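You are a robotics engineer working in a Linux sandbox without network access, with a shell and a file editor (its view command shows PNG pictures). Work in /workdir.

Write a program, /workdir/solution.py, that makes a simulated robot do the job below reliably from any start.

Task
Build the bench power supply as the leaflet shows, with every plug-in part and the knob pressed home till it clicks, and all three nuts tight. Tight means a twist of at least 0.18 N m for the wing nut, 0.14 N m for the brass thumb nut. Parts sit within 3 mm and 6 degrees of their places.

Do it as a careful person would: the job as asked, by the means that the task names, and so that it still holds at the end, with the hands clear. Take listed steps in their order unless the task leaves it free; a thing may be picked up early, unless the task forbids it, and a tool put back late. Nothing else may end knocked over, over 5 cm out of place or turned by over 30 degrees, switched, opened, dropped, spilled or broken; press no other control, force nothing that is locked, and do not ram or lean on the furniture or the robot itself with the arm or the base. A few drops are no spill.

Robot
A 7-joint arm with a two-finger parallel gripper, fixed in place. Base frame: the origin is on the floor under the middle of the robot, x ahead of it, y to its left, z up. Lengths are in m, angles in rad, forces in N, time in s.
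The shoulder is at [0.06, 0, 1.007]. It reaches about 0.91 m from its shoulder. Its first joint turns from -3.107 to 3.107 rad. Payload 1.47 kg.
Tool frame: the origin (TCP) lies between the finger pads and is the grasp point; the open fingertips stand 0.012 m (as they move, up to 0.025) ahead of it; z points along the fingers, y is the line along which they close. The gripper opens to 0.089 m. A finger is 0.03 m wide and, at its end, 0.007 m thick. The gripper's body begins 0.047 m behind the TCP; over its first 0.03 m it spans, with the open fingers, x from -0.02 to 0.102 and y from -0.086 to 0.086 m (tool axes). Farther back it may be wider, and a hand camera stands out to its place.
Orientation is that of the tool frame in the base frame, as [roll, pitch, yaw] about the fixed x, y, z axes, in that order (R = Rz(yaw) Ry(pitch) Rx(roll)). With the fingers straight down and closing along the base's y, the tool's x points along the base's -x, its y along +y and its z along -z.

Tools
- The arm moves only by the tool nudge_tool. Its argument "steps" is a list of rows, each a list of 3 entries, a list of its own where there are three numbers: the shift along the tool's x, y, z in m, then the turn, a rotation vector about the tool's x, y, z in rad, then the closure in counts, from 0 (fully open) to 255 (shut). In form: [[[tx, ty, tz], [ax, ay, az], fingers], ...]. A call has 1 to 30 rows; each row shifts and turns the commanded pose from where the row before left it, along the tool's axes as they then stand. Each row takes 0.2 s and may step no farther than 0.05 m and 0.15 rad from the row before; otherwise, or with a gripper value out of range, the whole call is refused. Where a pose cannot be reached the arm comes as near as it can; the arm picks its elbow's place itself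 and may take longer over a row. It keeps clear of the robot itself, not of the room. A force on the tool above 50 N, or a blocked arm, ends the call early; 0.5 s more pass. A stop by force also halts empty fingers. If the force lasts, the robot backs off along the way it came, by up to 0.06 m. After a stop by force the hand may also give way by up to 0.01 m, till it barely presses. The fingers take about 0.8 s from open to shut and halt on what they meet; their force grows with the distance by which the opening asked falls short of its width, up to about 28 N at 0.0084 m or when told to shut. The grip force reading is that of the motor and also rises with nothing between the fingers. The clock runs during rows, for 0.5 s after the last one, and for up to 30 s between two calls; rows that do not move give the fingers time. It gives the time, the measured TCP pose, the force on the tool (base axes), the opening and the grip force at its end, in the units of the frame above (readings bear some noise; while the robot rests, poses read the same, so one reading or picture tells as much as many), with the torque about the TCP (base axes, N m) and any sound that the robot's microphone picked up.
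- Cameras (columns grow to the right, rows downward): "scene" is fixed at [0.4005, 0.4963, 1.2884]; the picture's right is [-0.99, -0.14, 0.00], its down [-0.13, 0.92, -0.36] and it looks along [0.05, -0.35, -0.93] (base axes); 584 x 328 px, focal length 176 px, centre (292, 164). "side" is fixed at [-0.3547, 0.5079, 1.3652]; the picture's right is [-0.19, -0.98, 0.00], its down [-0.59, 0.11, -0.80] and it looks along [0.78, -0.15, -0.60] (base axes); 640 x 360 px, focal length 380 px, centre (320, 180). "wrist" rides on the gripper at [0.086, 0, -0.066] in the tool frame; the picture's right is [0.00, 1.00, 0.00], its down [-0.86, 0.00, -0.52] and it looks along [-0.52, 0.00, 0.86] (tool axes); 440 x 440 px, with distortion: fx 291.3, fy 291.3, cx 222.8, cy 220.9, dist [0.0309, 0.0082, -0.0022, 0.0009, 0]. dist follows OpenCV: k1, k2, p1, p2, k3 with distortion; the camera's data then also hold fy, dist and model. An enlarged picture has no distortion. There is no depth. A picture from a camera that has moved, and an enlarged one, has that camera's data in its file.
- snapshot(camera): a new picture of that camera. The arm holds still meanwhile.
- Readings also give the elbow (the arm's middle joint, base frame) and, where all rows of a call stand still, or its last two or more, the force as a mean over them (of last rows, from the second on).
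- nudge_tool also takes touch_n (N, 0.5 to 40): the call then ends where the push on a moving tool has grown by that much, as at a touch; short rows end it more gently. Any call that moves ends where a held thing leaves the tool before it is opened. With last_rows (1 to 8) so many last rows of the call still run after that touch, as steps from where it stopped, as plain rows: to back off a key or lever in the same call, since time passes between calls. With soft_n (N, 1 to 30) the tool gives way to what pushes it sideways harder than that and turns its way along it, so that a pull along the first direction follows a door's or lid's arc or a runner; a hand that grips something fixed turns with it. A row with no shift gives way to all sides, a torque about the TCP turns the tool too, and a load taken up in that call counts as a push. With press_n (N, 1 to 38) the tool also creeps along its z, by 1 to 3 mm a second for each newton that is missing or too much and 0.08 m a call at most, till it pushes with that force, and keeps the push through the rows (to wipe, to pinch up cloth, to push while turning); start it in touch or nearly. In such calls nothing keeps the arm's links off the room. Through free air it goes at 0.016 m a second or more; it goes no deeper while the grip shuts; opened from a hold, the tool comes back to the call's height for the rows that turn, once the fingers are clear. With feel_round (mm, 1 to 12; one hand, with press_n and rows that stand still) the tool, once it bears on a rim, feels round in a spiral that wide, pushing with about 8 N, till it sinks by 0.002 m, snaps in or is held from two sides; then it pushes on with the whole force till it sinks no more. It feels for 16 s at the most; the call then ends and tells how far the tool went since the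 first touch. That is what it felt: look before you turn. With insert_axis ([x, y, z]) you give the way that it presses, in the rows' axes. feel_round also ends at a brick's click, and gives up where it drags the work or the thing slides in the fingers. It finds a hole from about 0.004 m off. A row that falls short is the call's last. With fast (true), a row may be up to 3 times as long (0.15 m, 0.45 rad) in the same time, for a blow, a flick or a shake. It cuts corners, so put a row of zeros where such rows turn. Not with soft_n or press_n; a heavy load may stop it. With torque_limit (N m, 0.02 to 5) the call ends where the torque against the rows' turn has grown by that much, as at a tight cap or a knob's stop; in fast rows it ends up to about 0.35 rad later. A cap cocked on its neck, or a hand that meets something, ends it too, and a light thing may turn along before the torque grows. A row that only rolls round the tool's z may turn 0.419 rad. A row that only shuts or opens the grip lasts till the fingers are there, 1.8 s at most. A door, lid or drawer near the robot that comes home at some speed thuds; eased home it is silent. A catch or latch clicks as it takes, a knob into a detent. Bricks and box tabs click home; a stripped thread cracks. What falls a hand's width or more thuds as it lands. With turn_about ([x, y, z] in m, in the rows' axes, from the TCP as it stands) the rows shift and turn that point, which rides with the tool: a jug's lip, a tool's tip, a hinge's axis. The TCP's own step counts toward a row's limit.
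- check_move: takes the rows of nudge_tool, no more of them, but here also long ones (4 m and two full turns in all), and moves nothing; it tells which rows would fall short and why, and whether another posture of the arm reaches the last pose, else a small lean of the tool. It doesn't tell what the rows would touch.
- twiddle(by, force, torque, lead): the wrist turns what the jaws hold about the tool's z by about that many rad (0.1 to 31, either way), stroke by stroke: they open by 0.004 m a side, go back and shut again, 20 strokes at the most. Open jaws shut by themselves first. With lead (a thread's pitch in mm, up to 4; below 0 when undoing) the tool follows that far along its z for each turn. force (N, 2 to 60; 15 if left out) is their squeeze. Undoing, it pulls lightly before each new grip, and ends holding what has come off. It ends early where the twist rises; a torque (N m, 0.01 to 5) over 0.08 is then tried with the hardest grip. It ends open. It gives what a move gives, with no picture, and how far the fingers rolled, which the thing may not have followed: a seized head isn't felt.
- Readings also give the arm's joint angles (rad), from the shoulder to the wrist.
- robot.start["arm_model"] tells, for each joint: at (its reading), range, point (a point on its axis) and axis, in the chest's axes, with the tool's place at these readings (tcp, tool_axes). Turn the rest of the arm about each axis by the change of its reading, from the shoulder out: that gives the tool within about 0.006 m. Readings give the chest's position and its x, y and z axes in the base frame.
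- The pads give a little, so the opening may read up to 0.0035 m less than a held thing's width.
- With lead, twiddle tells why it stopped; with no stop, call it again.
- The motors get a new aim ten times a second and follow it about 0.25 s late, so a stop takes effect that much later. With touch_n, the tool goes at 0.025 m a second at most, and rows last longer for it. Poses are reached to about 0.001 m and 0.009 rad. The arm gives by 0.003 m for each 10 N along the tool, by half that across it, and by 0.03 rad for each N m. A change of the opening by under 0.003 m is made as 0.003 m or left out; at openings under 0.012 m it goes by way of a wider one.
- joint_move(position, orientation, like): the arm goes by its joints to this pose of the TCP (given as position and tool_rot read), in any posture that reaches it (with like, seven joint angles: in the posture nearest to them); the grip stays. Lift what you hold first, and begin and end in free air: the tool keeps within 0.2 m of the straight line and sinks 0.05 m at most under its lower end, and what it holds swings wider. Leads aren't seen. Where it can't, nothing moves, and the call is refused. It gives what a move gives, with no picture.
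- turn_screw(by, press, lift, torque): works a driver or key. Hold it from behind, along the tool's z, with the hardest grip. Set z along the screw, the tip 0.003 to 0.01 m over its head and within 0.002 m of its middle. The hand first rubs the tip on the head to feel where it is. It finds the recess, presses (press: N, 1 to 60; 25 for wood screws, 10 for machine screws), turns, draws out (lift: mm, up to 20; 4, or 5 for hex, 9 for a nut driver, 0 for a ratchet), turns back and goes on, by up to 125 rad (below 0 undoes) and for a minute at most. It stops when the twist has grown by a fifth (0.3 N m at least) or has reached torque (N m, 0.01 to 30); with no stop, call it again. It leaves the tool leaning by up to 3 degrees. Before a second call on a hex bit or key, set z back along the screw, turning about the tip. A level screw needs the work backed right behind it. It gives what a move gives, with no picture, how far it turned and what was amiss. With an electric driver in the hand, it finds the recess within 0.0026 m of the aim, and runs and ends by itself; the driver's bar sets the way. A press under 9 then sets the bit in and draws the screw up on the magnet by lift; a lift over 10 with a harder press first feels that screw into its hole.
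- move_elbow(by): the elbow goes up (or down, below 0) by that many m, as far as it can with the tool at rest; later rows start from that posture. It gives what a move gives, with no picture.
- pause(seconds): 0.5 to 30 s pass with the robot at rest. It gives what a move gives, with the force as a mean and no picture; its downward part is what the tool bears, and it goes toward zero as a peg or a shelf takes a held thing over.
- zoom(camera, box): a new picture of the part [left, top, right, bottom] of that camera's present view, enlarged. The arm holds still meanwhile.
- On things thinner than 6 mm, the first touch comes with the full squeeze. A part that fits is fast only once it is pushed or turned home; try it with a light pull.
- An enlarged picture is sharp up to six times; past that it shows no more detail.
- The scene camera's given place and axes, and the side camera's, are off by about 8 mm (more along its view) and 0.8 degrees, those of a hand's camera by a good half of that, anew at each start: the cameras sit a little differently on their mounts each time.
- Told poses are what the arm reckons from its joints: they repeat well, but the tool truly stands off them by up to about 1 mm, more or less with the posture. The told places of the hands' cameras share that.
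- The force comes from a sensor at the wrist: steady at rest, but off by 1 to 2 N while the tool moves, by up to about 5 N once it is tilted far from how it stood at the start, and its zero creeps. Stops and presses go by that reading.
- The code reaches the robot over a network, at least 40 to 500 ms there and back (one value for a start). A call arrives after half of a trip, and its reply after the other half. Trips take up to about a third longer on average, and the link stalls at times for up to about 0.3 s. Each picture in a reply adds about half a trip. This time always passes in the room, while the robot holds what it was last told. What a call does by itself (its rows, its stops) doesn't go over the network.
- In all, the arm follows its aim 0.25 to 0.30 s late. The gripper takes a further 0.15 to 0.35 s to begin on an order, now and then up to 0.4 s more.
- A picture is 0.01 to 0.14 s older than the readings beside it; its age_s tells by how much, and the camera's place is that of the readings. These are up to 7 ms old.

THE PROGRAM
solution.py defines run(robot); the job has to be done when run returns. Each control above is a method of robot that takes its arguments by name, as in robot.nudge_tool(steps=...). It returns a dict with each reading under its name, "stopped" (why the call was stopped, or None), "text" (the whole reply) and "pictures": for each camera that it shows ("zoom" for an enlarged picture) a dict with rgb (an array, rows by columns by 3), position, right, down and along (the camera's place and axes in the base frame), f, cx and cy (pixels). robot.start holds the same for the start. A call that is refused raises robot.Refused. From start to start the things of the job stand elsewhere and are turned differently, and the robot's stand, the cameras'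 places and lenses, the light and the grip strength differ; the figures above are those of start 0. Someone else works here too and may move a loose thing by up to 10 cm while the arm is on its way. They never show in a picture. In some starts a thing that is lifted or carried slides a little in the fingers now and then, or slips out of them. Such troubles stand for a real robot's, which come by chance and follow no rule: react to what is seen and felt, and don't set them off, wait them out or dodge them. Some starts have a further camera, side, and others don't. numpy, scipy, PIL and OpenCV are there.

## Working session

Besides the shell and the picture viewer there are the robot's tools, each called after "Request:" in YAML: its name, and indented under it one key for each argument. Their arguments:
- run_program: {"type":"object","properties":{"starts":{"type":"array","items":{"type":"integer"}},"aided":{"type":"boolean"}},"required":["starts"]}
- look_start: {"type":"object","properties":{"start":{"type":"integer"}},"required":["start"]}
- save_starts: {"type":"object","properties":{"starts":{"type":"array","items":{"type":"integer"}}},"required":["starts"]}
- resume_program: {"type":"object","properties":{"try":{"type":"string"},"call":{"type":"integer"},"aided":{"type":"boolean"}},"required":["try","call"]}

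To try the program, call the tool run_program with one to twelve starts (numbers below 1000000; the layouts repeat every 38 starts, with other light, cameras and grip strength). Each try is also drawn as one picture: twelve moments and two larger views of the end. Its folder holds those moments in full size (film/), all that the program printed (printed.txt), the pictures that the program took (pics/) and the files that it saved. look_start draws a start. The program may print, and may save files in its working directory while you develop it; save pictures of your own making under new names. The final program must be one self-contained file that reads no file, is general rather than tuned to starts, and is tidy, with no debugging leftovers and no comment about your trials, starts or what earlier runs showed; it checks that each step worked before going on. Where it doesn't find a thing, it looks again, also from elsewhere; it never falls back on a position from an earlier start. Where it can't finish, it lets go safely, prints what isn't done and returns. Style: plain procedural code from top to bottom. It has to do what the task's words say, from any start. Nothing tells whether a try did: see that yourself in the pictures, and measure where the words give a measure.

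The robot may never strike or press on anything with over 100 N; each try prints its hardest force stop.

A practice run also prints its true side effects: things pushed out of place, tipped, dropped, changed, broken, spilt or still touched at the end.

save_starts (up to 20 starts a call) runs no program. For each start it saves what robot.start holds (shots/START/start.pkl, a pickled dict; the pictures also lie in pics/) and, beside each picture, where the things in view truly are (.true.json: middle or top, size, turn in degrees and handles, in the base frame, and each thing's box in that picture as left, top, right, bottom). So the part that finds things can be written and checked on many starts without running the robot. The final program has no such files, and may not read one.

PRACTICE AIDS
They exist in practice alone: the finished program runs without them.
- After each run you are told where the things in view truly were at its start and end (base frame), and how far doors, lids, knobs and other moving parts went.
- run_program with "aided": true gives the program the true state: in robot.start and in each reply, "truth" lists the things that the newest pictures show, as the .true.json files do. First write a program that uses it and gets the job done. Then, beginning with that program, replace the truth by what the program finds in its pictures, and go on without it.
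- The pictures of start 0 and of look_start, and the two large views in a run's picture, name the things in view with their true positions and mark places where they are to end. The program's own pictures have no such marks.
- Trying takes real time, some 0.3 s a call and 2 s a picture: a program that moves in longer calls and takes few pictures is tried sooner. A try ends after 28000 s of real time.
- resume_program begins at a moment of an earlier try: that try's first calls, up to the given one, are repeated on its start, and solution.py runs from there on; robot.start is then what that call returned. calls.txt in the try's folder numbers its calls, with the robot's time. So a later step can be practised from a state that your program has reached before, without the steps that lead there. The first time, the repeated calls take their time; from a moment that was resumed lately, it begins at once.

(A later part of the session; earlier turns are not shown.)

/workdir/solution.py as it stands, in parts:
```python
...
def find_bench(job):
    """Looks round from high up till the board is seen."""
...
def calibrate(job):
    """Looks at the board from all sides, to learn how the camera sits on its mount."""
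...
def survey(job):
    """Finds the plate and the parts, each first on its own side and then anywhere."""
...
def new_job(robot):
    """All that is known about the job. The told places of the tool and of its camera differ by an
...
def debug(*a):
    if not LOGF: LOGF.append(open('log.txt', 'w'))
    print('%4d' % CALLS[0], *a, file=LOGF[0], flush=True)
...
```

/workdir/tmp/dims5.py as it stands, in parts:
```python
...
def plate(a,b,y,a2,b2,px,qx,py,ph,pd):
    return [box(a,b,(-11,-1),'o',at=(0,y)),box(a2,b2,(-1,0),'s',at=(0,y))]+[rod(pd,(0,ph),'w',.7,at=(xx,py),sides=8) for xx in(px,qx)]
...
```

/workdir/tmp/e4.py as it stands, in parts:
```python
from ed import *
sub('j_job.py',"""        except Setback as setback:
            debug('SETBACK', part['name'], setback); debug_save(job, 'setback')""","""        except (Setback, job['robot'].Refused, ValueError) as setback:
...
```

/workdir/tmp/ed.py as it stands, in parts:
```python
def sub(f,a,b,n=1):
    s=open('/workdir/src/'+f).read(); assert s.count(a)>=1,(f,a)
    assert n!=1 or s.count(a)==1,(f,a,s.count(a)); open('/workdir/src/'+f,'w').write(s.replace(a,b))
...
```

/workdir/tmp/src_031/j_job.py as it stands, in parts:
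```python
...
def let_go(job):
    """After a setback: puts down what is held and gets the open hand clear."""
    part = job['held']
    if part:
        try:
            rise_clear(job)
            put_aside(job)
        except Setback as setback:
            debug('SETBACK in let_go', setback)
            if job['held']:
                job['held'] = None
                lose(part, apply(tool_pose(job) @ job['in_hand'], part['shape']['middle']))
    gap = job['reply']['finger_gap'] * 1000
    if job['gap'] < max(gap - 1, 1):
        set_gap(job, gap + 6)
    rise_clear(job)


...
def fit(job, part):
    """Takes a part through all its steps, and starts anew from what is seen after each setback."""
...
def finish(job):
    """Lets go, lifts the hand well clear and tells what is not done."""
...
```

```bash
cd /workdir && sed -n 60,200p src/a_geom.py; sed -n 1,124p src/b_models.py; sed -n 161,310p src/b_models.py
```

```text
def swing(a, b):
    """The shortest rotation that takes direction a to direction b."""
    return turn(np.cross(a, b), degrees_between(a, b))


# ---------------------------------------------------------------- shapes

def prism(low, high, colour, fillet=0.0):
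    """A convex solid between two rings of corners."""
    low, high = np.array(low, float), np.array(high, float)
    middle = (low.mean(0) + high.mean(0)) / 2
    sides = np.cross(np.roll(low, -1, 0) - low, high - low)
    cap = np.cross(low[1] - low[0], low[2] - low[1])
    normals = unit(np.vstack([sides, cap, cap]))
    anchors = np.vstack([low, low[0], high[0]])
    normals *= np.sign(np.sum(normals * (anchors - middle), 1))[:, None]
    return dict(low=low, high=high, normals=normals, offsets=np.sum(normals * anchors, 1),
                colour=colour, fillet=fillet)


def box(x, y, z, colour, fillet=0.0, at=(0, 0)):
    """A box of x by y, from z[0] up to z[1]."""
    ring = np.array([[-x, -y], [x, -y], [x, y], [-x, y]]) / 2 + at
    return prism(np.c_[ring, [z[0]] * 4], np.c_[ring, [z[1]] * 4], colour, fillet)


def rod(diameter, z, colour, fillet=0.0, at=(0, 0), top=None, sides=28):
    """A cylinder, or a cone's stump if its top has another diameter."""
    angles = (np.arange(sides) + 0.5) * 2 * np.pi / sides
    ring = np.c_[np.cos(angles), np.sin(angles)] / 2
    return prism(np.c_[ring * diameter + at, [z[0]] * sides],
                 np.c_[ring * (top or diameter) + at, [z[1]] * sides], colour, fillet)


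def moved(solids, pose):
    return [dict(s, low=apply(pose, s['low']), high=apply(pose, s['high']), normals=s['normals'] @ pose[:3, :3].T,
                 offsets=s['offsets'] + s['normals'] @ (pose[:3, 3] @ pose[:3, :3])) for s in solids]


def inside(solids, points, margin=0.0):
    found = np.zeros(len(points), bool)
    for s in solids:
        found |= (s['normals'] @ np.transpose(points) - s['offsets'][:, None]).max(0) < margin
    return found


def hidden(solids, points, eye):
    """Which points have one of the solids between them and the eye."""
    rays = eye - points
    found = np.zeros(len(points), bool)
    for s in solids:
        room = s['offsets'][:, None] - 0.05 - s['normals'] @ points.T
        rate = s['normals'] @ rays.T
        reach = room / np.where(np.abs(rate) < 1e-9, 1e-9, rate)
        enter = np.where(rate < 0, reach, 0.0).max(0)
        leave = np.where(rate >= 0, reach, 1.0).min(0)
        found |= np.maximum(enter, 0.0) < np.minimum(leave, 1.0)
    return found


def edge_samples(solids, spacing):
    """Rows of point, direction, the two faces' normals, fillet, length and offset along all edges."""
    rows = []
    for s in solids:
        low, high, normals, n = s['low'], s['high'], s['normals'], len(s['low'])
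        for i in range(n):
            j = (i + 1) % n
            for a, b, other in ((low[i], low[j], n), (high[i], high[j], n + 1),
                                (low[i], high[i], (i - 1) % n)):
                length = np.linalg.norm(b - a)
                count = max(1, int(length / spacing + 0.37))
                if length > 0.3:
                    rest = np.r_[(b - a) / length, normals[i], normals[other], s['fillet'],
                                 length / count, 0, 0, 0]
                    rows += [np.r_[a + (b - a) * (k + 0.5) / count, rest] for k in range(count)]
    rows = np.array(rows)
    return rows[~inside(solids, rows[:, :3], -0.1)]


def face_samples(solids, spacing):
    """Points on the outside of the solids, with their normals times their areas and colours."""
    points, areas, colours = [], [], []
    for s in solids:
        low, high, n = s['low'], s['high'], len(s['low'])
        quads = [(low[i], low[(i + 1) % n], high[(i + 1) % n], high[i], i) for i in range(n)]
        for ring, face in ((low, n), (high, n + 1)):
            quads += [(ring[i], ring[i + 1], ring[n - 2 - i], ring[n - 1 - i], face)
                      for i in range(n // 2 - 1)]
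        for a, b, c, d, face in quads:
            whole = np.linalg.norm(np.cross(c - a, d - b)) / 2
            count = max(1, round(whole / spacing ** 2))
            order = np.arange(count)[:, None]
            u, v = (order + 0.5) / count, ((order + len(points)) * 0.618034) % 1
            u, v = (u, v) if np.linalg.norm(b - a) > np.linalg.norm(d - a) else (v, u)
            area = whole / count
            points.append((a + (b - a) * u) * (1 - v) + (d + (c - d) * u) * v)
            areas += [s['normals'][face] * area] * len(u)
            colours += [s['colour']] * len(u)
    points, areas, colours = np.vstack(points), np.array(areas), np.array(colours)
    outer = ~inside(solids, points + 0.02 * unit(areas))
    return points[outer], areas[outer], colours[outer]


# ---------------------------------------------------------------- the kit and the bench
# A part's frame has its origin in the middle of the face it sits on, and its axes as mounted.

def pins(x, y, places):
    return [box(x, y, (-6, 0), 'steel', at=place) for place in places]


def hole(diameter, z, at=(0, 0), colour='hole'):
    return rod(diameter, (z - 0.05, z + 0.05), colour, at=at, sides=16)


def relay(colour):
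    return [box(21, 28, (0, 5), 'black', 0.8), box(21, 28, (5, 34), colour, 1.0),
            box(12.4, 4, (34, 34.8), 'black', at=(0, 9)),
            *pins(5, 1.6, [(-5, 7), (5, 7)]), *pins(1.6, 5.6, [(0, -7)])]


def fuse(colour):
    return [box(29, 9, (0, 19), colour, 0.7), box(29, 10.2, (19, 22), colour, 0.5),
            *pins(8, 1.6, [(-8.5, 0), (8.5, 0)])]


def wing(side):
    ring = [(5, 2.3), (8.9, 2.3), (16, 10.3), (16, 16.7), (10, 16.7), (5, 8.2)]
    return prism([(side * x, -1.5, z) for x, z in ring], [(side * x, 1.5, z) for x, z in ring],
                 'steel')


def kind(solids, colour, symmetry, grips, **more):
    """symmetry: like turns about z (0 if round). grips: closing axis, width, z from and to,
    half breadth of the face that the pads meet, and its x and y if it is off the middle.
    dig: how far the fingertips may bear on what a thin part lies on."""
    return dict(dict(solids=solids, colour=colour, symmetry=symmetry, grips=grips, holders=[],
                     spins=symmetry == 0, reversible=False, tilts=[], squeeze=OPEN, slack=4.0, dig=0.0,
                     spacing=1.2, sole=()), **more)


RELAY_GRIPS = [('y', 28, 0, 34, 10.5), ('x', 21, 0, 34, 14), ('z', 40.4, 14.2, 14.2, 2)]
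FUSE_GRIPS = [('y', 10.2, 0, 22, 14.5), ('x', 29, 0, 22, 4.5), ('z', 28, 8, 8, 1, 7, 0), ('z', 28, 8, 8, 1, -7, 0)]
KINDS = {
    'rubber pad': kind([rod(54, (0, 2.6), 'rubber', 0.4, sides=32), hole(7, 2.6), hole(7, 0)],
                       'rubber', 0, [('x', 54, 0, 2.6, 0)], reversible=True, squeeze=4.0, dig=2.5),
    'transformer': kind([rod(50.2, (0, 4), 'copper', top=58.2, sides=32),
                         rod(58.2, (4, 24), 'copper', sides=32),
                         rod(58.2, (24, 28), 'copper', top=50.2, sides=32),
                         rod(28, (-0.05, 28.05), 'core')],
                        'copper', 0, [('x', 58.2, 4, 24, 0), ('z', 28, 14, 14, 25)],
                        reversible=True),
    'clamp disc': kind([rod(48, (0, 2), 'black', sides=32), rod(47.4, (2, 6), 'steel', 0.3, sides=32),
                        hole(7, 6), hole(7, 0)], 'steel', 0, [('x', 48, 0, 6, 0)]),
    'wing nut': kind([rod(13.6, (0, 8.5), 'steel', 0.5), hole(6.5, 0), hole(6.5, 8.5),
                      wing(-1), wing(1)],
                     'steel', 2, [('y', 3, 13, 16.7, 13), ('z', 16.7, 8.3, 8.3, 2),
                                  ('x', 31.6, 10.3, 16.7, 0, 0, -1.5), ('y', 13.6, 0, 8.5, 0)], spins=True),
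    'capacitor': kind([rod(22.8, (0, 1.1), 'blue', top=25), rod(25, (1.1, 2), 'blue'),
                       rod(25.04, (2, 6.1), 'steel'), rod(25, (6.1, 30.8), 'blue'),
                       rod(25.04, (30.8, 35), 'yellow'), rod(25, (35, 41), 'blue'),
                       rod(25, (41, 42), 'blue', top=23), rod(19.7, (42, 42.3), 'steel')],
                      'blue', 0, [('x', 25, 2, 41, 0), ('z', 42.3, 21, 21, 9)]),
    'rectifier': kind([box(28, 28, (0, 11), 'black', 0.8), box(28, 28, (11, 14), 'steel'),
                       *[box(1.6, 28, (14, 30), 'steel', at=(x, 0))
                         for x in np.linspace(-13.2, 13.2, 6)],
                       *pins(6, 1.6, [(-8, -8), (8, -8), (-8, 8), (8, 8)])],
                      'steel', 2, [('x', 28, 0, 30, 14), ('y', 28, 0, 30, 14), ('z', 36, 12, 12, 7)]),
    'terminal block': kind([box(13, 31, (0, 23), 'green', 0.7),
                            *pins(2, 2, [(0, -10), (0, 0), (0, 10)]),
                            *[rod(5.6, (23, 23.3), 'steel', at=(0, y), sides=12) for y in (-10, 0, 10)]],
                           'green', 2, [('x', 13, 0, 23, 15.5), ('y', 31, 0, 23, 6.5), ('z', 29.3, 8.6, 8.6, 1)],
                           holders=[(345, 30)]),
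    'regulator card': kind([box(12, 60, (0, 10), 'black', 0.3),
                            box(1.6, 58, (10, 52.2), 'card', at=(-4, 0)),
                            box(9.2, 26, (18.3, 50.8), 'black', 0.3, at=(1.4, 13.9)),
                            *[box(7.3, 9, (39.3, 49.1), 'blue', 0.7, at=(0.45, y)) for y in (-8.1, -20.1)],
                            box(7.3, 9, (20.3, 30), 'yellow', 0.7, at=(0.45, -15)),
                            *pins(1.6, 17, [(0, 14)]), *pins(1.6, 27, [(0, -13)])],
                           'card', 1, [('x', 10.8, 22, 50.8, 8, 0.6, 7), ('y', 60, 0, 10, 5),
                                       ('y', 51.5, 39.3, 49.1, 3.6, 0.5, 1.15), ('y', 58, 10, 52.2, 0.8, -4, 0)],
                           holders=[(345, 130)]),
    'orange relay': kind(relay('orange'), 'orange', 1, RELAY_GRIPS, slack=6.8),
    'white relay': kind(relay('white'), 'white', 1, RELAY_GRIPS, slack=6.8),
    'purple relay': kind(relay('purple'), 'purple', 1, RELAY_GRIPS, slack=6.8),
    'red fuse': kind(fuse('red'), 'red', 2, FUSE_GRIPS, slack=6.8, holders=[(-200, 90), (-200, 145)]),
    'yellow fuse': kind(fuse('yellow'), 'yellow', 2, FUSE_GRIPS, slack=6.8, holders=[(-200, 90), (-200, 145)]),
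    'spacer': kind([rod(14, (0, 35), 'white', 0.7), hole(5.8, 0), hole(5.8, 35)], 'white', 0,
                   [('x', 14, 0, 35, 0), ('z', 35, 17.5, 17.5, 5)], reversible=True),
    'meter panel': kind([box(180, 40, (0, 6), 'black'), box(52, 28, (6, 13), 'white', 0.5, at=(-22, 0)),
                         box(44, 20, (13, 13.05), 'display', at=(-22, 0)),
                         rod(11.6, (6, 8), 'steel', at=(34, 0), sides=12),
                         rod(6, (8, 17.3), 'steel', 0.7, at=(34, 0), sides=16),
                         hole(6.3, 6, (-75, 0)), hole(6.3, 6, (75, 0))],
                        'display', 1, [('y', 40, 0, 6, 20)], mark=(-22, 0, 13),
                        spacing=2.5, sole=lattice(np.arange(-84, 85, 4), [-12, 12], [0])),
    'knob': kind([rod(22.1, (0, 10.5), 'red'), rod(22.1, (10.5, 14.5), 'red'),
                  rod(22.1, (14.5, 17), 'red', top=19), hole(6.5, 0)],
                 'red', 0, [('x', 22.1, 0, 15, 0), ('z', 17, 8.5, 8.5, 8)]),
    'thumb nut': kind([rod(13.1, (0, 2.9), 'brass'), rod(18.3, (2.9, 3.4), 'brass', top=19.4),
                       rod(19.4, (3.4, 12.5), 'brass'), rod(19.4, (12.5, 13), 'brass', top=18.3),
                       hole(6.8, 0), hole(5.6, 13)],
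                      'brass', 0, [('x', 19.8, 3, 12, 0), ('z', 13, 6.5, 6.5, 5)], tilts=[(0, 0.78, 0.62)]),
}

# The leaflet's steps in their order: the part, its seat, how it is fixed, and how far above its
# seat it meets its stud or socket.
LEAFLET = [
    ('rubber pad', (-97, 209, 12), 'slide', 45), ('transformer', (-97, 209, 14.6), 'slide', 42.4),
    ('clamp disc', (-97, 209, 42.6), 'slide', 14.4), ('wing nut', (-97, 209, 48.6), 'screw', 8.4),
    ('capacitor', (20, 216, 12), 'plug', 12.2), ('capacitor', (64, 216, 12), 'plug', 12.2),
    ('rectifier', (-30, 216, 20), 'plug', 8),
    ('terminal block', (116, 132, 20), 'plug', 8), ('regulator card', (114, 206, 20), 'plug', 8),
    ('orange relay', (-12, 158, 20), 'plug', 8), ('white relay', (26, 158, 20), 'plug', 8),
    ('purple relay', (64, 158, 20), 'plug', 8),
    ('yellow fuse', (-62, 144, 20), 'plug', 8), ('red fuse', (-108, 144, 20), 'plug', 8),
    ('spacer', (-75, 100, 12), 'slide', 47), ('spacer', (75, 100, 12), 'slide', 47),
    ('meter panel', (0, 100, 47), 'slide', 12),
    ('thumb nut', (-75, 100, 53), 'screw', 6), ('thumb nut', (75, 100, 53), 'screw', 6),
    ('knob', (34, 100, 55), 'plug', 9.3),
]

BOARD_MIDDLE = np.array([0.0, 162.3, 12.0])
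SOCKETS = [
    *[box(26.8, 33.8, (12, 28), 'black', at=(x, 158)) for x in (-12, 26, 64)],
    *[box(34.8, 14.8, (12, 28), 'black', at=(x, 144)) for x in (-108, -62)],
]


def make_shape(solids, spacing, samples=450, sole=()):
    """Solids with samples of their edges and of their coloured faces. The sole holds further
    points on which a long shape may rest."""
    corners = np.vstack([np.vstack([s['low'], s['high']]) for s in solids])
    middle = (corners.min(0) + corners.max(0)) / 2
    area = np.linalg.norm(face_samples(solids, 5)[1], axis=1).sum()
    points, areas, colours = face_samples(solids, np.sqrt(area / samples))
    shown = np.isin(colours, MATERIALS) & ~inside(solids, points + 4.2 * unit(areas))
    edges = edge_samples(solids, spacing)
    hull = np.vstack([edges[::len(edges) // 90 + 1, :3], corners[::len(corners) // 70 + 1], *sole])
    return dict(solids=solids, edges=edges, corners=corners, middle=middle,
                radius=np.linalg.norm(corners - middle, axis=1).max(),
                hull=hull, body=hull[hull[:, 2] > -0.1],
                faces=(points[shown].astype('f4'), areas[shown].astype('f4'),
                       np.array([MATERIALS.index(c) for c in colours[shown]])))


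def make_parts():
    """One record for each part of the leaflet; its pose is None until it has been found."""
    shapes = {name: {**info, **make_shape(info['solids'], info['spacing'], sole=info['sole'])}
              for name, info in KINDS.items()}
    return [dict(name=name, shape=shapes[name], seat=frame(seat), fixing=fixing, entry=entry,
                 pose=None, last=np.zeros(3), failed=[], shifts=0, misses=0, searches=0, sought=False,
                 placed=False, done=False)
            for name, seat, fixing, entry in LEAFLET]


def middle_of(part):
    return apply(part['pose'], part['shape']['middle'])


def lose(part, place):
    """Notes that the part is no longer known to be anywhere, and where it was last."""
    part.update(pose=None, last=place, placed=False, sought=False)


def solids_of(parts):
    return [s for p in parts if p['pose'] is not None for s in moved(p['shape']['solids'], p['pose'])]


def others(job, part=None):
    return [p for p in job['parts'] if p is not part and p is not job['held']]


def fixtures(job):
    return HOLDERS + RESTS + moved(BOARD + SOCKETS, job['board'])


# ---------------------------------------------------------------- the hand

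LENS = frame((86.45, 0, -66.25), np.array([[0, 1, 0], [-0.8563, 0, -0.5165], [-0.5165, 0, 0.8563]]).T)


def tip_depth(gap):
    """How far the fingertips stand ahead of the TCP."""
    return 25.0 - 0.0108 * (gap / 2 - 9.8) ** 2


def finger_solids(gap):
    tip, solids = tip_depth(gap), []
    for side in (-1, 1):
        solids += [box(32, 8, (tip - 40, tip + 0.5), 'any', at=(0, side * (gap / 2 + 3.5))),
                   box(19, 8, (tip - 45, tip - 7), 'any', at=(0, side * (gap / 2 + 10.5))),
                   box(30, 45, (-80, tip - 39), 'any', at=(0, side * (gap / 2 + 24)))]
    return solids


def finger_points(width, gap):
    """Points round the fingers as they close from this gap on a thing of this width."""
    tip = max(tip_depth(width), tip_depth(gap))
    pad = np.linspace(width / 2 + 0.7, gap / 2 + 7, 5)
    back = gap / 2 + np.array([10.5, 13.5])
    one = np.vstack([
        lattice(np.linspace(-13.5, 13.5, 10), pad, [tip]),
        lattice([-15.5, 15.5], pad, tip - np.array([2, 5, 8, 12, 16, 21, 27, 33, 39])),
        lattice([-7, -2, 2, 7], back, [tip - 8]),
        lattice([-8.5, 8.5], back, tip - np.array([11, 17, 24, 32])),
        *[lattice([-14, 0, 14], [gap / 2 + y], [tip - z])
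          for y, z in ((10, 39), (17, 41), (23, 47), (30, 51), (37, 53), (44, 55))]])
    return np.vstack([one, one * [1, -1, 1]])


BODY_POINTS = np.vstack([
    lattice(np.linspace(-23, 23, 5), np.linspace(-48, 48, 9), [-47]),
    *[lattice([-x, x], np.linspace(-48, 48, 9), [z]) for x, z in ((27, -62), (30, -80), (36, -115))],
    lattice([-54, -42], [-18, -6, 6, 18], [-79, -100, -121]),
    *[lattice([x], [-12, 0, 12], [z])
      for x, z in ((74, -76), (84, -67), (94, -61), (101, -72), (108, -83), (60, -92), (48, -102))],
    *[lattice([50 * np.cos(a)], [50 * np.sin(a)], [-150, -190]) for a in np.arange(12) * np.pi / 6]])
SIGHT_POINTS = LENS[:3, 3] + np.linspace(0.1, 0.85, 16)[:, None] * ((0, 0, 14) - LENS[:3, 3])


# ---------------------------------------------------------------- room to move

MAP_CORNER = np.array([-620.0, -300.0])
MAP_SIZE = (860, 1340)
MARGINS = (0.7, 1.5, 3.0, 5.0)


def draw_heights(heights, solids):
    for s in solids:
        corners = np.vstack([s['low'], s['high']])[:, :2] - MAP_CORNER
        x0, y0 = np.maximum(np.floor(corners.min(0)).astype(int), 0)
        x1, y1 = np.minimum(np.ceil(corners.max(0)).astype(int) + 1, MAP_SIZE[::-1])
        if x1 <= x0 or y1 <= y0:
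            continue
        x, y = np.meshgrid(np.arange(x0, x1) + MAP_CORNER[0], np.arange(y0, y1) + MAP_CORNER[1])
        top, bottom = np.full(x.shape, 1e4), np.full(x.shape, -1e4)
        for (nx, ny, nz), offset in zip(s['normals'], s['offsets']):
            level = (offset + 0.3 * np.hypot(nx, ny) - nx * x - ny * y) / (nz if abs(nz) > 1e-6 else 1e-6)
            top, bottom = (np.minimum(top, level), bottom) if nz >= -1e-6 else (top, np.maximum(bottom, level))
        patch = heights[y0:y1, x0:x1]
        patch[:] = np.where(top >= bottom, np.maximum(patch, top), patch)
    return heights


def widen(heights, margin):
    reach = int(np.ceil(margin))
    x, y = np.meshgrid(*[np.arange(-reach, reach + 1)] * 2)
    return cv2.dilate(heights, (np.hypot(x, y) <= margin + 0.35).astype('u1'))


def height_maps(job, part=None):
    """The height of all things but this part and the held one, widened by each of the margins."""
    heights = draw_heights(job['ground'].copy(), fixtures(job) + solids_of(others(job, part)) + job['felt'])
    return {margin: widen(heights, margin) for margin in (*MARGINS, 9.0)}


def cell(x, y):
    left, front = (MAP_CORNER - 0.5).tolist()
    return (np.clip(y - front, 0, MAP_SIZE[0] - 1).astype('i4') * MAP_SIZE[1]
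            + np.clip(x - left, 0, MAP_SIZE[1] - 1).astype('i4'))


def height_at(heights, points):
    return heights.take(cell(points[..., 0], points[..., 1]))


def headroom(heights, poses, points):
    """How far the points could sink, at each of the poses, before they touch."""
    x, y, z = (np.asarray(poses, 'f4')[..., i, :] @ np.vstack([points.T, np.ones(len(points))]).astype('f4')
               for i in range(3))
    return (z - heights.take(cell(x, y))).min(-1)
```

```bash
cd /workdir && cat src/c_edges.py src/d_find.py
```

```text
# ---------------------------------------------------------------- fitting a shape to edges

def project(view, points):
    """Pixels and depths of points of the bench frame."""
    local = (points - view['camera'][:3, 3]) @ view['camera'][:3, :3]
    depth = np.maximum(local[..., 2], 1.0)
    return local[..., :2] * (view['f'] / depth)[..., None] + view['centre'], depth


def within(view, pixels, border=0):
    height, width = view['rgb'].shape[:2]
    return ((pixels >= border) & (pixels <= np.array([width, height]) - 1 - border)).all(-1)


def blurred(picture, blur=0.7):
    return cv2.GaussianBlur(picture.astype('f4'), (0, 0), blur)


def colours_along(view, lines, blur):
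    """The picture's colours at the pixels of these lines."""
    pixels = np.clip(lines, 0, np.array(view['rgb'].shape[1::-1]) - 1).astype('f4')
    (left, top), (right, bottom) = (np.maximum(ends, 0).astype(int)
                                    for ends in (pixels.min((0, 1)) - 5, pixels.max((0, 1)) + 7))
    patch = blurred(view['rgb'][top:bottom, left:right], blur)
    return cv2.remap(patch, pixels - np.array([left, top], 'f4'), None, cv2.INTER_LINEAR,
                     borderMode=cv2.BORDER_REPLICATE)


def outline(shape, pose, view, screens=()):
    """The shape's edge points that the view sees: indices, places in the shape's frame."""
    rows = shape['edges']
    eye = apply(inverse(pose), view['camera'][:3, 3])
    rays = unit(eye - rows[:, :3])
    first, second, fillet = rows[:, 6:9], rows[:, 9:12], rows[:, 12:13]
    facing_a, facing_b = np.sum(rays * first, 1), np.sum(rays * second, 1)
    bend = np.sum(first * second, 1)
    rim = facing_a * facing_b < 0
    crease = (np.minimum(facing_a, facing_b) > 0.12) & (bend < 0.85)
    end_on = np.abs(np.sum(rays * rows[:, 3:6], 1)) > 0.97
    outward = unit(np.cross(rows[:, 3:6], rays))
    outward *= np.sign(np.sum(outward * (first + second), 1))[:, None]
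    outward[~rim] = unit(first + second)[~rim]
    points = rows[:, :3] + rows[:, 14:17] + fillet * (outward - (first + second) / (1 + bend)[:, None])
    seen = np.where((rim | crease) & ~end_on)[0]
    seen = seen[within(view, project(view, apply(pose, points[seen]))[0], 4)]
    seen = seen[~hidden(shape['solids'], rows[seen, :3], eye)]
    seen = seen[~hidden(screens, apply(pose, rows[seen, :3]), view['camera'][:3, 3])]
    return seen, points[seen]


def match_edges(shape, pose, view, reach, screens=()):
    """For each edge point, the nearest clear edge of the picture within reach (mm)."""
    seen, points = outline(shape, pose, view, screens)
    if len(seen) == 0:
        return None
    pixels, depth = project(view, apply(pose, points))
    ahead = project(view, apply(pose, points + shape['edges'][seen, 3:6]))[0] - pixels
    scale = view['f'] / np.median(depth)
    along = unit(ahead)
    across = along[:, ::-1] * [-1, 1]
    span = max(2.5, reach * scale)
    pitch = max(0.7, span / 14)
    steps = np.arange(-int(span / pitch) - 2, int(span / pitch) + 3) * pitch
    line = pixels[:, None] + across[:, None] * steps[None, :, None]
    lines = np.vstack([line + along[:, None] * side for side in np.array([-1, 0, 1]) * max(1.2, 0.3 * scale)])
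    profile = sum(np.split(colours_along(view, lines, 1.6 if pitch > 1.5 else 0.7), 3)) / 3
    slope = np.linalg.norm(profile[:, 2:] - profile[:, :-2], axis=2) / (2 * pitch)
    left, middle, right = slope[:, :-2], slope[:, 1:-1], slope[:, 2:]
    strength = middle / (middle + 6.0) * ((middle >= left) & (middle > right) & (middle > 1.5))
    best = np.argmax(strength * np.exp(-0.5 * (steps[2:-2] / (0.75 * span)) ** 2), 1)
    left, middle, right, strength = (a[np.arange(len(best)), best]
                                     for a in (left, middle, right, strength))
    fraction = 0.5 * (left - right) / np.minimum(left - 2 * middle + right, -1e-6)
    offset = steps[2:-2][best] + np.clip(fraction, -0.5, 0.5) * pitch
    return dict(view=view, seen=seen, points=points, across=across, scale=scale,
                found=pixels + across * offset[:, None], strength=strength,
                length=shape['edges'][seen, 13] * np.linalg.norm(ahead, axis=1) / scale)


def misfit(match, pose):
    """How far (mm) the edges found lie beside the edges of the shape at this pose."""
    pixels = project(match['view'], apply(pose, match['points']))[0]
    return np.sum((pixels - match['found']) * match['across'], 1) / match['scale']


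def solve(errors, weights, size, reach, prior):
    """Robust Gauss-Newton; prior(x) gives extra errors that are not down-weighted."""
    x = np.zeros(size)
    probes = np.eye(size) * 1e-5
    error, extra = errors(x), prior(x)
    slopes = np.array([errors(p) - error for p in probes]).T / 1e-5
    extra_slopes = np.array([prior(p) - extra for p in probes]).T / 1e-5
    for width in (1.0, 0.6, 0.4, 0.3, 0.25):
        w = weights / (1 + ((error + slopes @ x) / (width * reach)) ** 2) ** 2
        x = -np.linalg.solve(slopes.T @ (slopes * w[:, None]) + extra_slopes.T @ extra_slopes,
                             slopes.T @ (w * error) + extra_slopes.T @ extra)
    return x


def fit_edges(shape, pose, views, reaches=(2.5, 1.5, 1.0, 0.6, 0.5), screens=(), belief=None):
    """Refines a pose; belief(pose) gives errors for what else is known about it."""
    damping = np.array([1, 1, 1, 10, 10, 10]) * 0.25
    for reach in reaches:
        matches = [match_edges(shape, pose, v, reach, [*screens, *v['screens']]) for v in views]
        matches = [m for m in matches if m]
        if not matches:
            break
        step = solve(
            lambda x: np.concatenate([misfit(m, pose @ twist(x)) for m in matches]),
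            np.concatenate([m['strength'] * m['length'] for m in matches]), 6, reach,
            lambda x: np.r_[x * damping, belief(pose @ twist(x)) if belief else []])
        pose = pose @ twist(step)
    return pose


def edge_support(shape, pose, views, screens=()):
    """The length (mm) of the shape's edges that the views confirm, and the length in view."""
    confirmed = total = 0.0
    for view in views:
        m = match_edges(shape, pose, view, 0.6, [*screens, *view['screens']])
        if m:
            near = np.exp(-0.5 * (misfit(m, pose) / max(0.3, 0.8 / m['scale'])) ** 2)
            confirmed += np.sum(m['length'] * near * np.minimum(1, m['strength'] / 0.4))
            total += m['length'].sum()
    return confirmed, total


def edge_share(shape, pose, views, screens=()):
    confirmed, length = edge_support(shape, pose, views, screens)
    return confirmed / (length + 1)


def as_seen(shape, pose, view):
    """The shape with its edges moved to where the view shows them; faint ones count for less."""
    match, rows = match_edges(shape, pose, view, 0.6, view['screens']), shape['edges'].copy()
    clear = match['strength'] > 0.3
    depth = project(view, apply(pose, match['points']))[1]
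    offsets = -misfit(match, pose) * match['scale'] * depth / view['f'] * clear
    rows[match['seen'], 14:17] += offsets[:, None] * match['across'] @ view['camera'][:3, :2].T @ pose[:3, :3]
    rows[match['seen'][~clear], 13] *= 0.3
    return dict(shape, edges=rows)


def scan_edges(shape, poses, shifts, view, screens=()):
    """For each pose and each shift of it, how well the shape's outline lies on edges of the picture."""
    across, down = (cv2.Sobel(blurred(view['rgb']), -1, *order) / 8 for order in ((1, 0), (0, 1)))
    slopes = [np.linalg.norm(across * np.cos(a) + down * np.sin(a), axis=2) for a in np.arange(8) * np.pi / 8]
    ridges = np.array([s / (s + 5) - cv2.GaussianBlur(s / (s + 5), (0, 0), 5) for s in slopes])
    scores = np.zeros((len(poses), len(shifts)))
    for row, pose in zip(scores, poses):
        seen, points = outline(shape, pose, view, [*screens, *view['screens']])
        seen, points = seen[::len(seen) // 160 + 1], points[::len(seen) // 160 + 1]
        ahead = np.subtract(*(project(view, apply(pose, points + k * shape['edges'][seen, 3:6]))[0] for k in (1, 0)))
        way = np.round(np.arctan2(-ahead[:, 0], ahead[:, 1]) * 8 / np.pi).astype(int) % 8
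        length = shape['edges'][seen, 13] * np.linalg.norm(ahead, axis=1)
        pixels = (project(view, apply(pose, points) + shifts[:, None])[0] + 0.5).astype(int)
        x, y = np.moveaxis(np.clip(pixels, 0, np.array(ridges.shape[:0:-1]) - 1), 2, 0)
        row[:] = ridges[way, y, x] @ length / (length.sum() + 1)
    return scores


# ---------------------------------------------------------------- finding a shape by its colours

# How each material looks, from shade to gleam, in a picture where the plate is PLATE.
PLATE = np.array([125.0, 145.0, 165.0])
LOOKS = {
    'plate': [(42, 48, 53), (125, 145, 165), (160, 184, 205)],
    'mat': [(42, 58, 46), (108, 152, 128), (135, 190, 158)],
    'wood': [(75, 56, 36), (200, 159, 109), (250, 208, 150)],
    'board': [(80, 48, 20), (197, 120, 46), (222, 133, 30), (150, 88, 22), (175, 112, 64), (235, 160, 98)],
    'black': [(48, 36, 26), (12, 11, 9), (50, 50, 50), (106, 103, 103)],
    'hole': [(10, 9, 7), (40, 36, 22), (100, 96, 88)],
    'core': [(110, 42, 5), (60, 18, 3), (18, 15, 13), (88, 84, 87)],
    'white': [(66, 67, 62), (130, 125, 110), (162, 158, 147), (255, 250, 244), (310, 310, 305)],
    'ivory': [(100, 70, 40), (147, 125, 90), (230, 225, 207), (290, 288, 275), (130, 125, 105)],
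    'steel': [(45, 45, 42), (120, 112, 92), (190, 180, 160), (330, 330, 330), (200, 205, 210),
              (95, 110, 120), (50, 60, 62)],
    'red': [(65, 28, 29), (142, 38, 34), (255, 72, 60), (190, 78, 78), (255, 110, 105), (295, 190, 190)],
    'display': [(65, 28, 29), (142, 38, 34), (255, 72, 60), (255, 110, 105), (150, 70, 72), (165, 105, 112),
                (225, 135, 140), (215, 165, 175), (255, 250, 250)],
    'rubber': [(65, 28, 22), (188, 90, 76), (235, 130, 115)],
    'copper': [(79, 51, 41), (45, 24, 12), (95, 39, 9), (193, 87, 27), (260, 165, 95)],
    'orange': [(85, 46, 30), (180, 104, 68), (150, 80, 32), (280, 165, 72), (300, 190, 95), (275, 220, 172),
               (250, 184, 132), (318, 166, 44), (287, 140, 21), (122, 53, 6)],
    'yellow': [(88, 74, 32), (230, 202, 110), (268, 243, 97), (305, 270, 155), (245, 236, 170),
               (240, 238, 138), (365, 293, 60), (232, 189, 50), (110, 88, 18)],
    'brass': [(48, 33, 8), (62, 62, 28), (90, 80, 38), (215, 162, 48), (250, 195, 66), (290, 260, 115),
              (330, 330, 270), (257, 241, 131), (293, 220, 67), (236, 160, 15)],
    'green': [(32, 54, 35), (60, 97, 63), (110, 198, 108), (120, 202, 128), (160, 240, 170)],
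    'card': [(30, 48, 26), (55, 106, 69), (95, 155, 108), (120, 165, 138)],
    'blue': [(27, 41, 58), (43, 68, 105), (66, 108, 184), (90, 132, 208), (138, 175, 238)],
    'purple': [(36, 29, 47), (75, 57, 96), (156, 104, 200), (172, 106, 220), (175, 128, 215), (215, 170, 250)],
}
MATERIALS = list(LOOKS)
BACKGROUNDS = ('wood', 'mat', 'plate', 'board')


def likelihoods(gain):
    """For 32 levels of red, green and blue, the log-likelihood of each material, in tenths."""
    levels = lattice(*[np.arange(32) * 8 + 3.5] * 3)[:, [1, 0, 2]].T
    terms = np.vstack([levels, np.sum(levels ** 2, 0), np.ones(32 ** 3)]).astype('f4')
    table = []
    for looks in LOOKS.values():
        chain = np.vstack([np.linspace(a, b, int(np.abs(np.subtract(a, b)).max() / 9) + 2)
                           for a, b in zip(looks, looks[1:])])
        chain = np.minimum(chain * gain, 252)
        spread = 5.5 + 0.03 * chain.max(1, keepdims=True)
        factors = np.c_[-2 * chain, np.ones(len(chain)), np.sum(chain ** 2, 1)] / spread ** 2
        table.append(-5 * (factors.astype('f4') @ terms).min(0))
    return np.clip(np.round(table), -80, 0).astype('i1')


def silhouette(view, solid):
    """The corners, in pixels, of as much of a solid as lies before the camera, or None."""
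    corners = np.vstack([solid['low'], solid['high']])
    depth = (corners - view['camera'][:3, 3]) @ view['camera'][:3, 2] - 15
    front, back = depth > 0, depth <= 0
    if front.any():
        share = (depth[front, None] / (depth[front, None] - depth[back]))[..., None]
        cuts = corners[front, None] * (1 - share) + corners[back] * share
        pixels = project(view, np.vstack([corners[front], cuts.reshape(-1, 3)]))[0]
        if (pixels.max(0) > 0).all() and (pixels.min(0) < view['rgb'].shape[1::-1]).all():
            return cv2.convexHull(np.round(pixels).astype('i4'))
    return None


def paint(view, picture, solids, value):
    for corners in (silhouette(view, solid) for solid in solids):
        if corners is not None:
            cv2.fillConvexPoly(picture, corners, value)
    return picture


def explain(view, explained, mask, colour):
    """Notes that this colour is to be expected in and round the mask."""
    at = np.flatnonzero(cv2.dilate(mask, np.ones((5, 5))))
    fits = view['table'][MATERIALS.index(colour), view['levels'].flat[at]] if colour in LOOKS else -10
    explained.flat[at] = np.maximum(explained.flat[at], fits)


def read_colours(job, view):
    """Sets the view's colour table, for the exposure that the bench's own surfaces show."""
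    ground = np.full(view['rgb'].shape[:2], 255, 'u1')
    for solid in GROUND + moved(BOARD, job['board']):
        paint(view, ground, [solid], MATERIALS.index(solid['colour']))
    sight = np.zeros_like(ground)
    sight[1:-1, 1:-1] = 1
    paint(view, sight, view['screens'], 0)
    tone, ratios = blurred(view['rgb']), [np.ones(1)]
    for name in BACKGROUNDS:
        shown = tone[::3, ::3][(ground + 1)[::3, ::3] * sight[::3, ::3] == MATERIALS.index(name) + 1]
        ratio = shown / LOOKS[name][1] / job['cast']
        ratios.append(ratio[ratio.max(1) < 1.3 * ratio.min(1), 1])
    gain = job['cast'] * np.median(np.concatenate(ratios))
    table, levels = likelihoods(gain), (tone.astype('u2') // 8) @ np.array([1024, 32, 1], 'u2')
    view.update(table=table, levels=levels, sight=sight,
                bare=np.where(ground == 255, -10, np.maximum(table.max(0) - 25, -40)[levels]))
    for name in BACKGROUNDS:
        explain(view, view['bare'], (ground == MATERIALS.index(name)).astype('u1'), name)


def expect(job, view, solids):
    """Sets, for each pixel, how well the bench and these solids explain it."""
    if 'table' not in view:
        read_colours(job, view)
    view['explained'] = view['bare'].copy()
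    for colour in {s['colour'] for s in solids}:
        mask = paint(view, np.zeros_like(view['sight']), [s for s in solids if s['colour'] == colour], 1)
        if mask.any():
            explain(view, view['explained'], mask, colour)


def evidence(view, points, materials):
    """How much each point's pixel speaks for its material, and whether it is in sight."""
    pixels = project(view, points)[0] + 0.5
    height, width = view['levels'].shape
    at = (np.clip(pixels[..., 1], 0, height - 1).astype('i4') * width
          + np.clip(pixels[..., 0], 0, width - 1).astype('i4'))
    fits = view['table'].take(view['levels'].take(at) + materials * np.int32(32 ** 3))
    return np.maximum(fits - view['explained'].take(at), -25) * np.float32(0.1), view['sight'].take(at)


def colour_scores(shape, poses, views):
    """The evidence over the shape's silhouette at each pose, and the silhouette's area (mm2)."""
    own_points, own_areas, materials = shape['faces']
    turned = np.swapaxes(poses[:, :3, :3], 1, 2).astype('f4')
    points, areas = own_points @ turned + poses[:, None, :3, 3].astype('f4'), own_areas @ turned
    score = area = count = 0.0
    for view in views:
        rays = view['camera'][:3, 3].astype('f4') - points
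        facing = np.einsum('ijk,ijk->ij', areas, rays) * view['range'] ** 2
        facing /= np.linalg.norm(rays.mean(1, keepdims=True), axis=2) ** 3
        value, in_sight = evidence(view, points, materials)
        weight = np.maximum(facing, 0) * in_sight
        if len(poses) == 1:
            eye = apply(inverse(poses[0]), view['camera'][:3, 3])
            weight *= ~hidden(shape['solids'], own_points + 0.1 * unit(own_areas), eye)
        score, area, count = score + weight * value, area + weight, count + in_sight
    count = np.maximum(count, 1)
    return np.sum(score / count, 1), np.sum(area / count, 1)


def jiggle(poses, centre, shifts, turns):
    """Copies of each pose, shifted at random and turned at random about the shape's centre."""
    random = np.random.default_rng(int(abs(poses.sum()) * 1e3))
    poses = np.repeat(poses[:, None], 24, 1)
    sizes = random.uniform(0.2, 1, (*poses.shape[:2], 1)) * (np.arange(24) > 0)[:, None]
    spin = Rotation.from_rotvec((random.normal(size=(*poses.shape[:2], 3)) * sizes
                                 * np.radians(turns)).reshape(-1, 3)).as_matrix()
    pivots = poses[..., :3, :3] @ centre + poses[..., :3, 3]
    poses[..., :3, :3] = spin.reshape(*poses.shape[:2], 3, 3) @ poses[..., :3, :3]
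    poses[..., :3, 3] = (pivots + random.normal(size=pivots.shape) * sizes * shifts
                         - poses[..., :3, :3] @ centre)
    return poses


def climb(poses, centre, score, shifts, turns, rounds=12):
    """Random hill climbing from each of the poses."""
    for size in np.geomspace(1, 0.2, rounds):
        tries = jiggle(poses, centre, np.multiply(shifts, size), np.multiply(turns, size))
        scores = score(tries.reshape(-1, 4, 4)).reshape(len(poses), -1)
        poses = tries[np.arange(len(poses)), scores.argmax(1)]
    return poses, scores.max(1)


def resting_turns(shape):
    """One rotation for each side that the shape can rest on, the upright one first."""
    ups = [(0, 0, 1), (0, 0, -1), (0, 1, 0), (1, 0, 0), (0, -1, 0), (-1, 0, 0)]
    ups = ups[:{0: 3, 1: 6, 2: 4}[shape['symmetry']]]
    turns = [np.eye(3), turn((1, 0, 0), 180), *[swing(up, UP) for up in ups[2:]]]
    return turns[:1] + turns[2:] if shape['reversible'] else turns


def likely_places(shape, views, floor, low, high):
    """Up to four places within the bounds where the shape's main colour is seen."""
    xs, ys = np.arange(low[0], high[0], 2.0), np.arange(low[1], high[1], 2.0)
    grid = lattice(xs, ys, [0])
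    grid[:, 2] = height_at(floor[0], grid) + min(shape['radius'] / 2, 14)
    total, count = np.zeros(len(grid)), 0.5
    for view in views:
        value, in_sight = evidence(view, grid, MATERIALS.index(shape['colour']))
        total, count = total + np.maximum(value, -0.3) * in_sight, count + in_sight
    heat = cv2.GaussianBlur((total / count).reshape(len(ys), len(xs)), (0, 0), min(shape['radius'] / 5, 6))
    peaks = np.flatnonzero((heat == cv2.dilate(heat, np.ones((13, 13)))) & (heat > max(0.1, 0.3 * heat.max())))
    return grid[peaks[np.argsort(-heat.flat[peaks])[:4]]]


def seeing(views, point):
    return [v for v in views if within(v, project(v, point)[0], -30)
            and not hidden(FURNITURE, point[None], v['camera'][:3, 3])]


def resting_scores(shape, poses, views, floor):
    """The colour evidence, less a penalty for sinking into the floor or floating over it."""
    gap = np.maximum(-headroom(floor[0], poses, shape['body']), headroom(floor[1], poses, shape['hull']))
    return colour_scores(shape, poses, views)[0] - np.maximum(gap - 1, 0) * shape['radius'] * 2


def flat_poses(shape, place, views, floor):
    """The likely poses of a shape that lies flat near a place, as score, side and pose."""
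    def score(poses):
        return resting_scores(shape, poses, views, floor)

    starts, sides, mark = [], [], np.array(shape.get('mark', shape['middle']))
    for side, rest in enumerate(resting_turns(shape) + [swing(up, UP) for up in shape['tilts']]):
        yaws = range(0, 360, 20) if shape['symmetry'] or abs(rest[2, 2]) < 0.9 else [0]
        poses = np.array([frame(place + (x, y, 0), turn(UP, yaw) @ rest) @ frame(-mark)
                          for yaw in yaws for x in (-6, 0, 6) for y in (-6, 0, 6)])
        poses[:, 2, 3] -= headroom(floor[0], poses, shape['body'])
        scores = score(poses).reshape(len(yaws), 9)
        best = scores.max(1)
        peaks = np.flatnonzero((best >= np.roll(best, 1)) & (best >= np.roll(best, -1)))
        for i in sorted(peaks, key=lambda i: -best[i])[:4]:
            starts.append(poses[9 * i + scores[i].argmax()])
            sides.append(side)
    poses, scores = climb(np.array(starts), mark, score, 3.0, (0, 0, 10), 7)
    return list(zip(scores, sides, poses))


def in_holder(pose):
    return pose[2, 2] > 0.95 and inside(HOLDERS, apply(pose, [(0, 0, -4)])).any()


def bearing_points(shape, pose):
    """The points that a shape may rest on; in a holder its pins bear nothing."""
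    return shape['body' if in_holder(pose) else 'hull']


def at_rest(shape, pose, floor, flat):
    """A belief that the shape stays on what is under it, and with the same side up if it is flat."""
    points = bearing_points(shape, pose)
    under = height_at(floor[0], apply(pose, points))

    def belief(other):
        gap = (apply(other, points)[:, 2] - under).min()
        return np.r_[3 * gap / np.hypot(1, gap / 6), (other[2, :3] - pose[2, :3]) * 1000 * flat]
    return belief


def merit(shape, pose, views, screens, flat=True):
    """Colour and edge evidence for a pose, as shares of what could be had, and in all."""
    score, area = np.ravel(colour_scores(shape, pose[None], views))
    confirmed, length = edge_support(shape, pose, views, screens)
    colour, edges = score / (area + 1) / 2.5, confirmed / (length + 1)
    size = min(area, 3300) ** 0.5 * (confirmed / len(views)) ** 0.25
    return dict(pose=pose, colour=colour, edges=edges, flat=flat,
                total=size * (colour + 0.3) * (edges if flat else edges - 0.045))


def refine(shape, start, views, floor, screens, flat):
    """The pose that a rough one leads to, lying flat or leaning."""
    def score(poses):
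        return resting_scores(shape, poses, views, floor)

    pose = climb(start[None], shape['middle'], score, 2.0, (0, 0, 4) if flat else 5, 7)[0][0]
    pose = fit_edges(shape, pose, views, (1.8, 1.2, 0.9, 0.7) if flat else (3, 2.2, 1.6, 1.2, 0.9, 0.7),
                     screens, at_rest(shape, pose, floor, flat))
    return merit(shape, pose, views, screens, flat)


def leanings(shape, pose):
    """The pose, tipped by a good bit in each of four ways."""
    middle = apply(pose, shape['middle'])
    along = unit(pose[:3, 2] * [1, 1, 0] if abs(pose[2, 2]) < 0.7 else pose[:3, 0] * [1, 1, 0])
    return [frame(middle, turn(axis, angle)) @ frame(-middle) @ pose
            for axis in (along, np.cross(UP, along)) for angle in (-24, 24)]


def swivelled(job, part, pose, views):
    """Fits of a lying part from the yaws that its edges suggest; a stubby one's colours tell little."""
    shape, middle = part['shape'], apply(pose, part['shape']['middle'])
    views, screens = seeing(views, middle) or views, screens_round(job, part, middle)
    poses = np.array([frame(middle, turn(UP, yaw)) @ frame(-middle) @ pose for yaw in range(0, 360, 8)])
    shifts = lattice(*[np.arange(-10, 11) * 0.4] * 2, [0])
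    scores = sum(scan_edges(shape, poses, shifts, view, screens) for view in views[-3:])
    best = scores.max(1)
    peaks = np.flatnonzero((best >= np.roll(best, 1)) & (best >= np.roll(best, -1)))
    starts = [shifted(poses[i], shifts[scores[i].argmax()]) for i in peaks[np.argsort(-best[peaks])[:5]]]
    fits = [fit_edges(shape, start, views, (1.2, 0.9, 0.7), screens, at_rest(shape, start, job['floor'], True))
            for start in starts]
    return [merit(shape, fit, views, screens) for fit in fits]


def laid_flat(job, shape, pose, eye):
    """The pose, levelled and moved along the line of sight till it lies on the bare ground."""
    middle, side = apply(pose, shape['middle']), pose[:3, np.abs(pose[2, :3]).argmax()]
    axes = swing(side * np.sign(side[2]) + 1e-9, UP) @ pose[:3, :3]
    height = height_at(job['ground'], middle) - ((shape['corners'] - shape['middle']) @ axes[2]).min()
    return frame(eye + (middle - eye) * (height - eye[2]) / (middle - eye)[2], axes) @ frame(-shape['middle'])


def floor_of(job):
    """The height of the fixed things and the fitted parts, narrowed and widened a little."""
    heights = draw_heights(job['ground'].copy(), fixtures(job) + solids_of(p for p in job['parts'] if p['done']))
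    return -widen(-heights, 1.5), widen(heights, 1.5)


def near(solids, point, distance):
    return [s for s in solids if np.max(s['normals'] @ point - s['offsets']) < distance]


def screens_round(job, part, point):
    return near(FURNITURE + fixtures(job) + solids_of(others(job, part)), point, 45)


def rate(job, part, pose, views, flat=True):
    """What merit() makes of the part once it has been fitted from this rough pose."""
    middle = apply(pose, part['shape']['middle'])
    return refine(part['shape'], pose, seeing(views, middle) or views, job['floor'],
                  screens_round(job, part, middle), flat)


def expect_others(job, part, views):
    known = fixtures(job) + solids_of(others(job, part)) + FURNITURE
    for view in views:
        expect(job, view, known)


def find_part(job, part, views, low, high):
    """The best pose of a part within the bounds, as merit() gives it, or None."""
    shape, found = part['shape'], []
    expect_others(job, part, views)
    for number, place in enumerate(likely_places(shape, views, job['floor'], low, high)):
        found += [(score, (number, side), pose)
                  for score, side, pose in flat_poses(shape, place, seeing(views, place) or views, job['floor'])]
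    found.sort(key=lambda f: -f[0])
    chosen, tried = [], []
    for score, side, pose in found:
        if score > max(0, 0.5 * found[0][0]) and tried.count(side) < 2 and len(tried) < 9:
            chosen.append(pose)
            tried += [side] * (1 if shape['symmetry'] else 2)
    if part['pose'] is not None and seeing(views, middle_of(part)):
        chosen.append(part['pose'])
    rated = sorted((rate(job, part, pose, views) for pose in chosen), key=lambda r: -r['total'])
    lying = [r for r in rated[:4] if abs(r['pose'][2, 2]) < 0.3]
    if lying and shape['spins'] and rated[0]['edges'] < 0.85:
        rated = sorted(rated + swivelled(job, part, lying[0]['pose'], views), key=lambda r: -r['total'])
    for first in rated[:4]:
        if first['total'] > 0.7 * rated[0]['total'] and not (in_holder(first['pose']) and first['edges'] > 0.6):
            low = laid_flat(job, shape, first['pose'], np.mean([view['camera'][:3, 3] for view in views], 0))
            rated += [rate(job, part, low, views)] if (first['pose'] - low)[2, 3] > 1.5 else []
            tipped = leanings(shape, first['pose']) if rated[0]['edges'] < 0.68 else []
            rated += [rate(job, part, pose, views, False) for pose in (first['pose'], *tipped)]
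    return max(rated, key=lambda r: r['total'], default=None)
```

```bash
cd /workdir && cat > src/z_main.py <<'E'


def run(robot):
    job = new_job(robot)
    try:
        find_bench(job)
        calibrate(job)
        survey(job)
        for part in job['parts']:
            fit(job, part)
    except Exception as trouble:
        print(f'Stopped: {trouble}')
    finish(job)
E
cat > src/0_head.py <<'E'
"""Builds the bench power supply as its leaflet shows.

The hand's camera finds the board, is calibrated on it, and surveys the plate. Each part is then
looked at closely, taken, turned upright if need be, checked in the fingers and lowered onto its stud
or into its socket. Plugs are pressed till they click, nuts are turned till the wrist feels enough
twist, and the other parts are checked by eye. After any setback the part is sought anew.

Lengths are in mm and poses are 4 x 4 matrices in the bench frame: its origin is on the plate, under
the meter panel's rests, with x to the right, y toward the leaflet and z up.
"""
E
cat > final.py <<'E'
# makes the tidy single file from the sources
import glob,re,ast,sys
src=open('src/0_head.py').read()+''.join(open(f).read() for f in sorted(glob.glob('src/[a-x]_*.py')))+open('src/z_main.py').read()
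out=[l for l in src.split('\n') if not re.match(r'\s*(for f in finds: )?debug(_\w+)?\(',l)]
text='\n'.join(out)
assert 'debug' not in text, [l for l in out if 'debug' in l]
tree=ast.parse(text)
open(sys.argv[1] if len(sys.argv)>1 else 'solution.py','w').write(text)
names=[n.id for n in ast.walk(tree) if isinstance(n,ast.Name) and isinstance(n.ctx,ast.Load)]
for n in tree.body:
    tops=[n.name] if isinstance(n,(ast.FunctionDef,ast.ClassDef)) else [t.id for x in n.targets for t in ast.walk(x) if isinstance(t,ast.Name)] if isinstance(n,ast.Assign) else []
    for t in tops:
        if t not in names and t!='run': print('unused global',t)
    if isinstance(n,ast.FunctionDef):
        used={x.id for x in ast.walk(n) if isinstance(x,ast.Name) and isinstance(x.ctx,ast.Load)}
        made={x.id for x in ast.walk(n) if isinstance(x,ast.Name) and isinstance(x.ctx,ast.Store)}|{a.arg for x in ast.walk(n) if isinstance(x,ast.arguments) for a in x.args}
        if made-used-{'_'}: print('unused in',n.name,made-used-{'_'})
import builtins,symtable
def walk(t):
    for s in t.get_symbols():
        if s.is_global() and s.is_referenced() and s.get_name() not in G and not hasattr(builtins,s.get_name()): print('undefined',s.get_name(),'in',t.get_name())
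    for c in t.get_children(): walk(c)
top=symtable.symtable(text,'x','exec'); G={s.get_name() for s in top.get_symbols() if s.is_assigned() or s.is_imported() or s.is_namespace()}; walk(top)
print(len(out),'lines; longest',max(map(len,out)),'; over 120:',sum(len(l)>120 for l in out))
E
cd tmp && python - <<'E'
from ed import *
sub('j_job.py',"""    except Setback as setback:
        print(f'While drawing back""","""    except (Setback, job['robot'].Refused) as setback:
        print(f'While drawing back""")
E
cd .. && python final.py tmp/final_try.py; awk 'length>120{print FILENAME": "FNR": "length}' tmp/final_try.py
```

```text
unused in lay_down {'touched'}
2303 lines; longest 123 ; over 120: 1
tmp/final_try.py: 1563: 123
```

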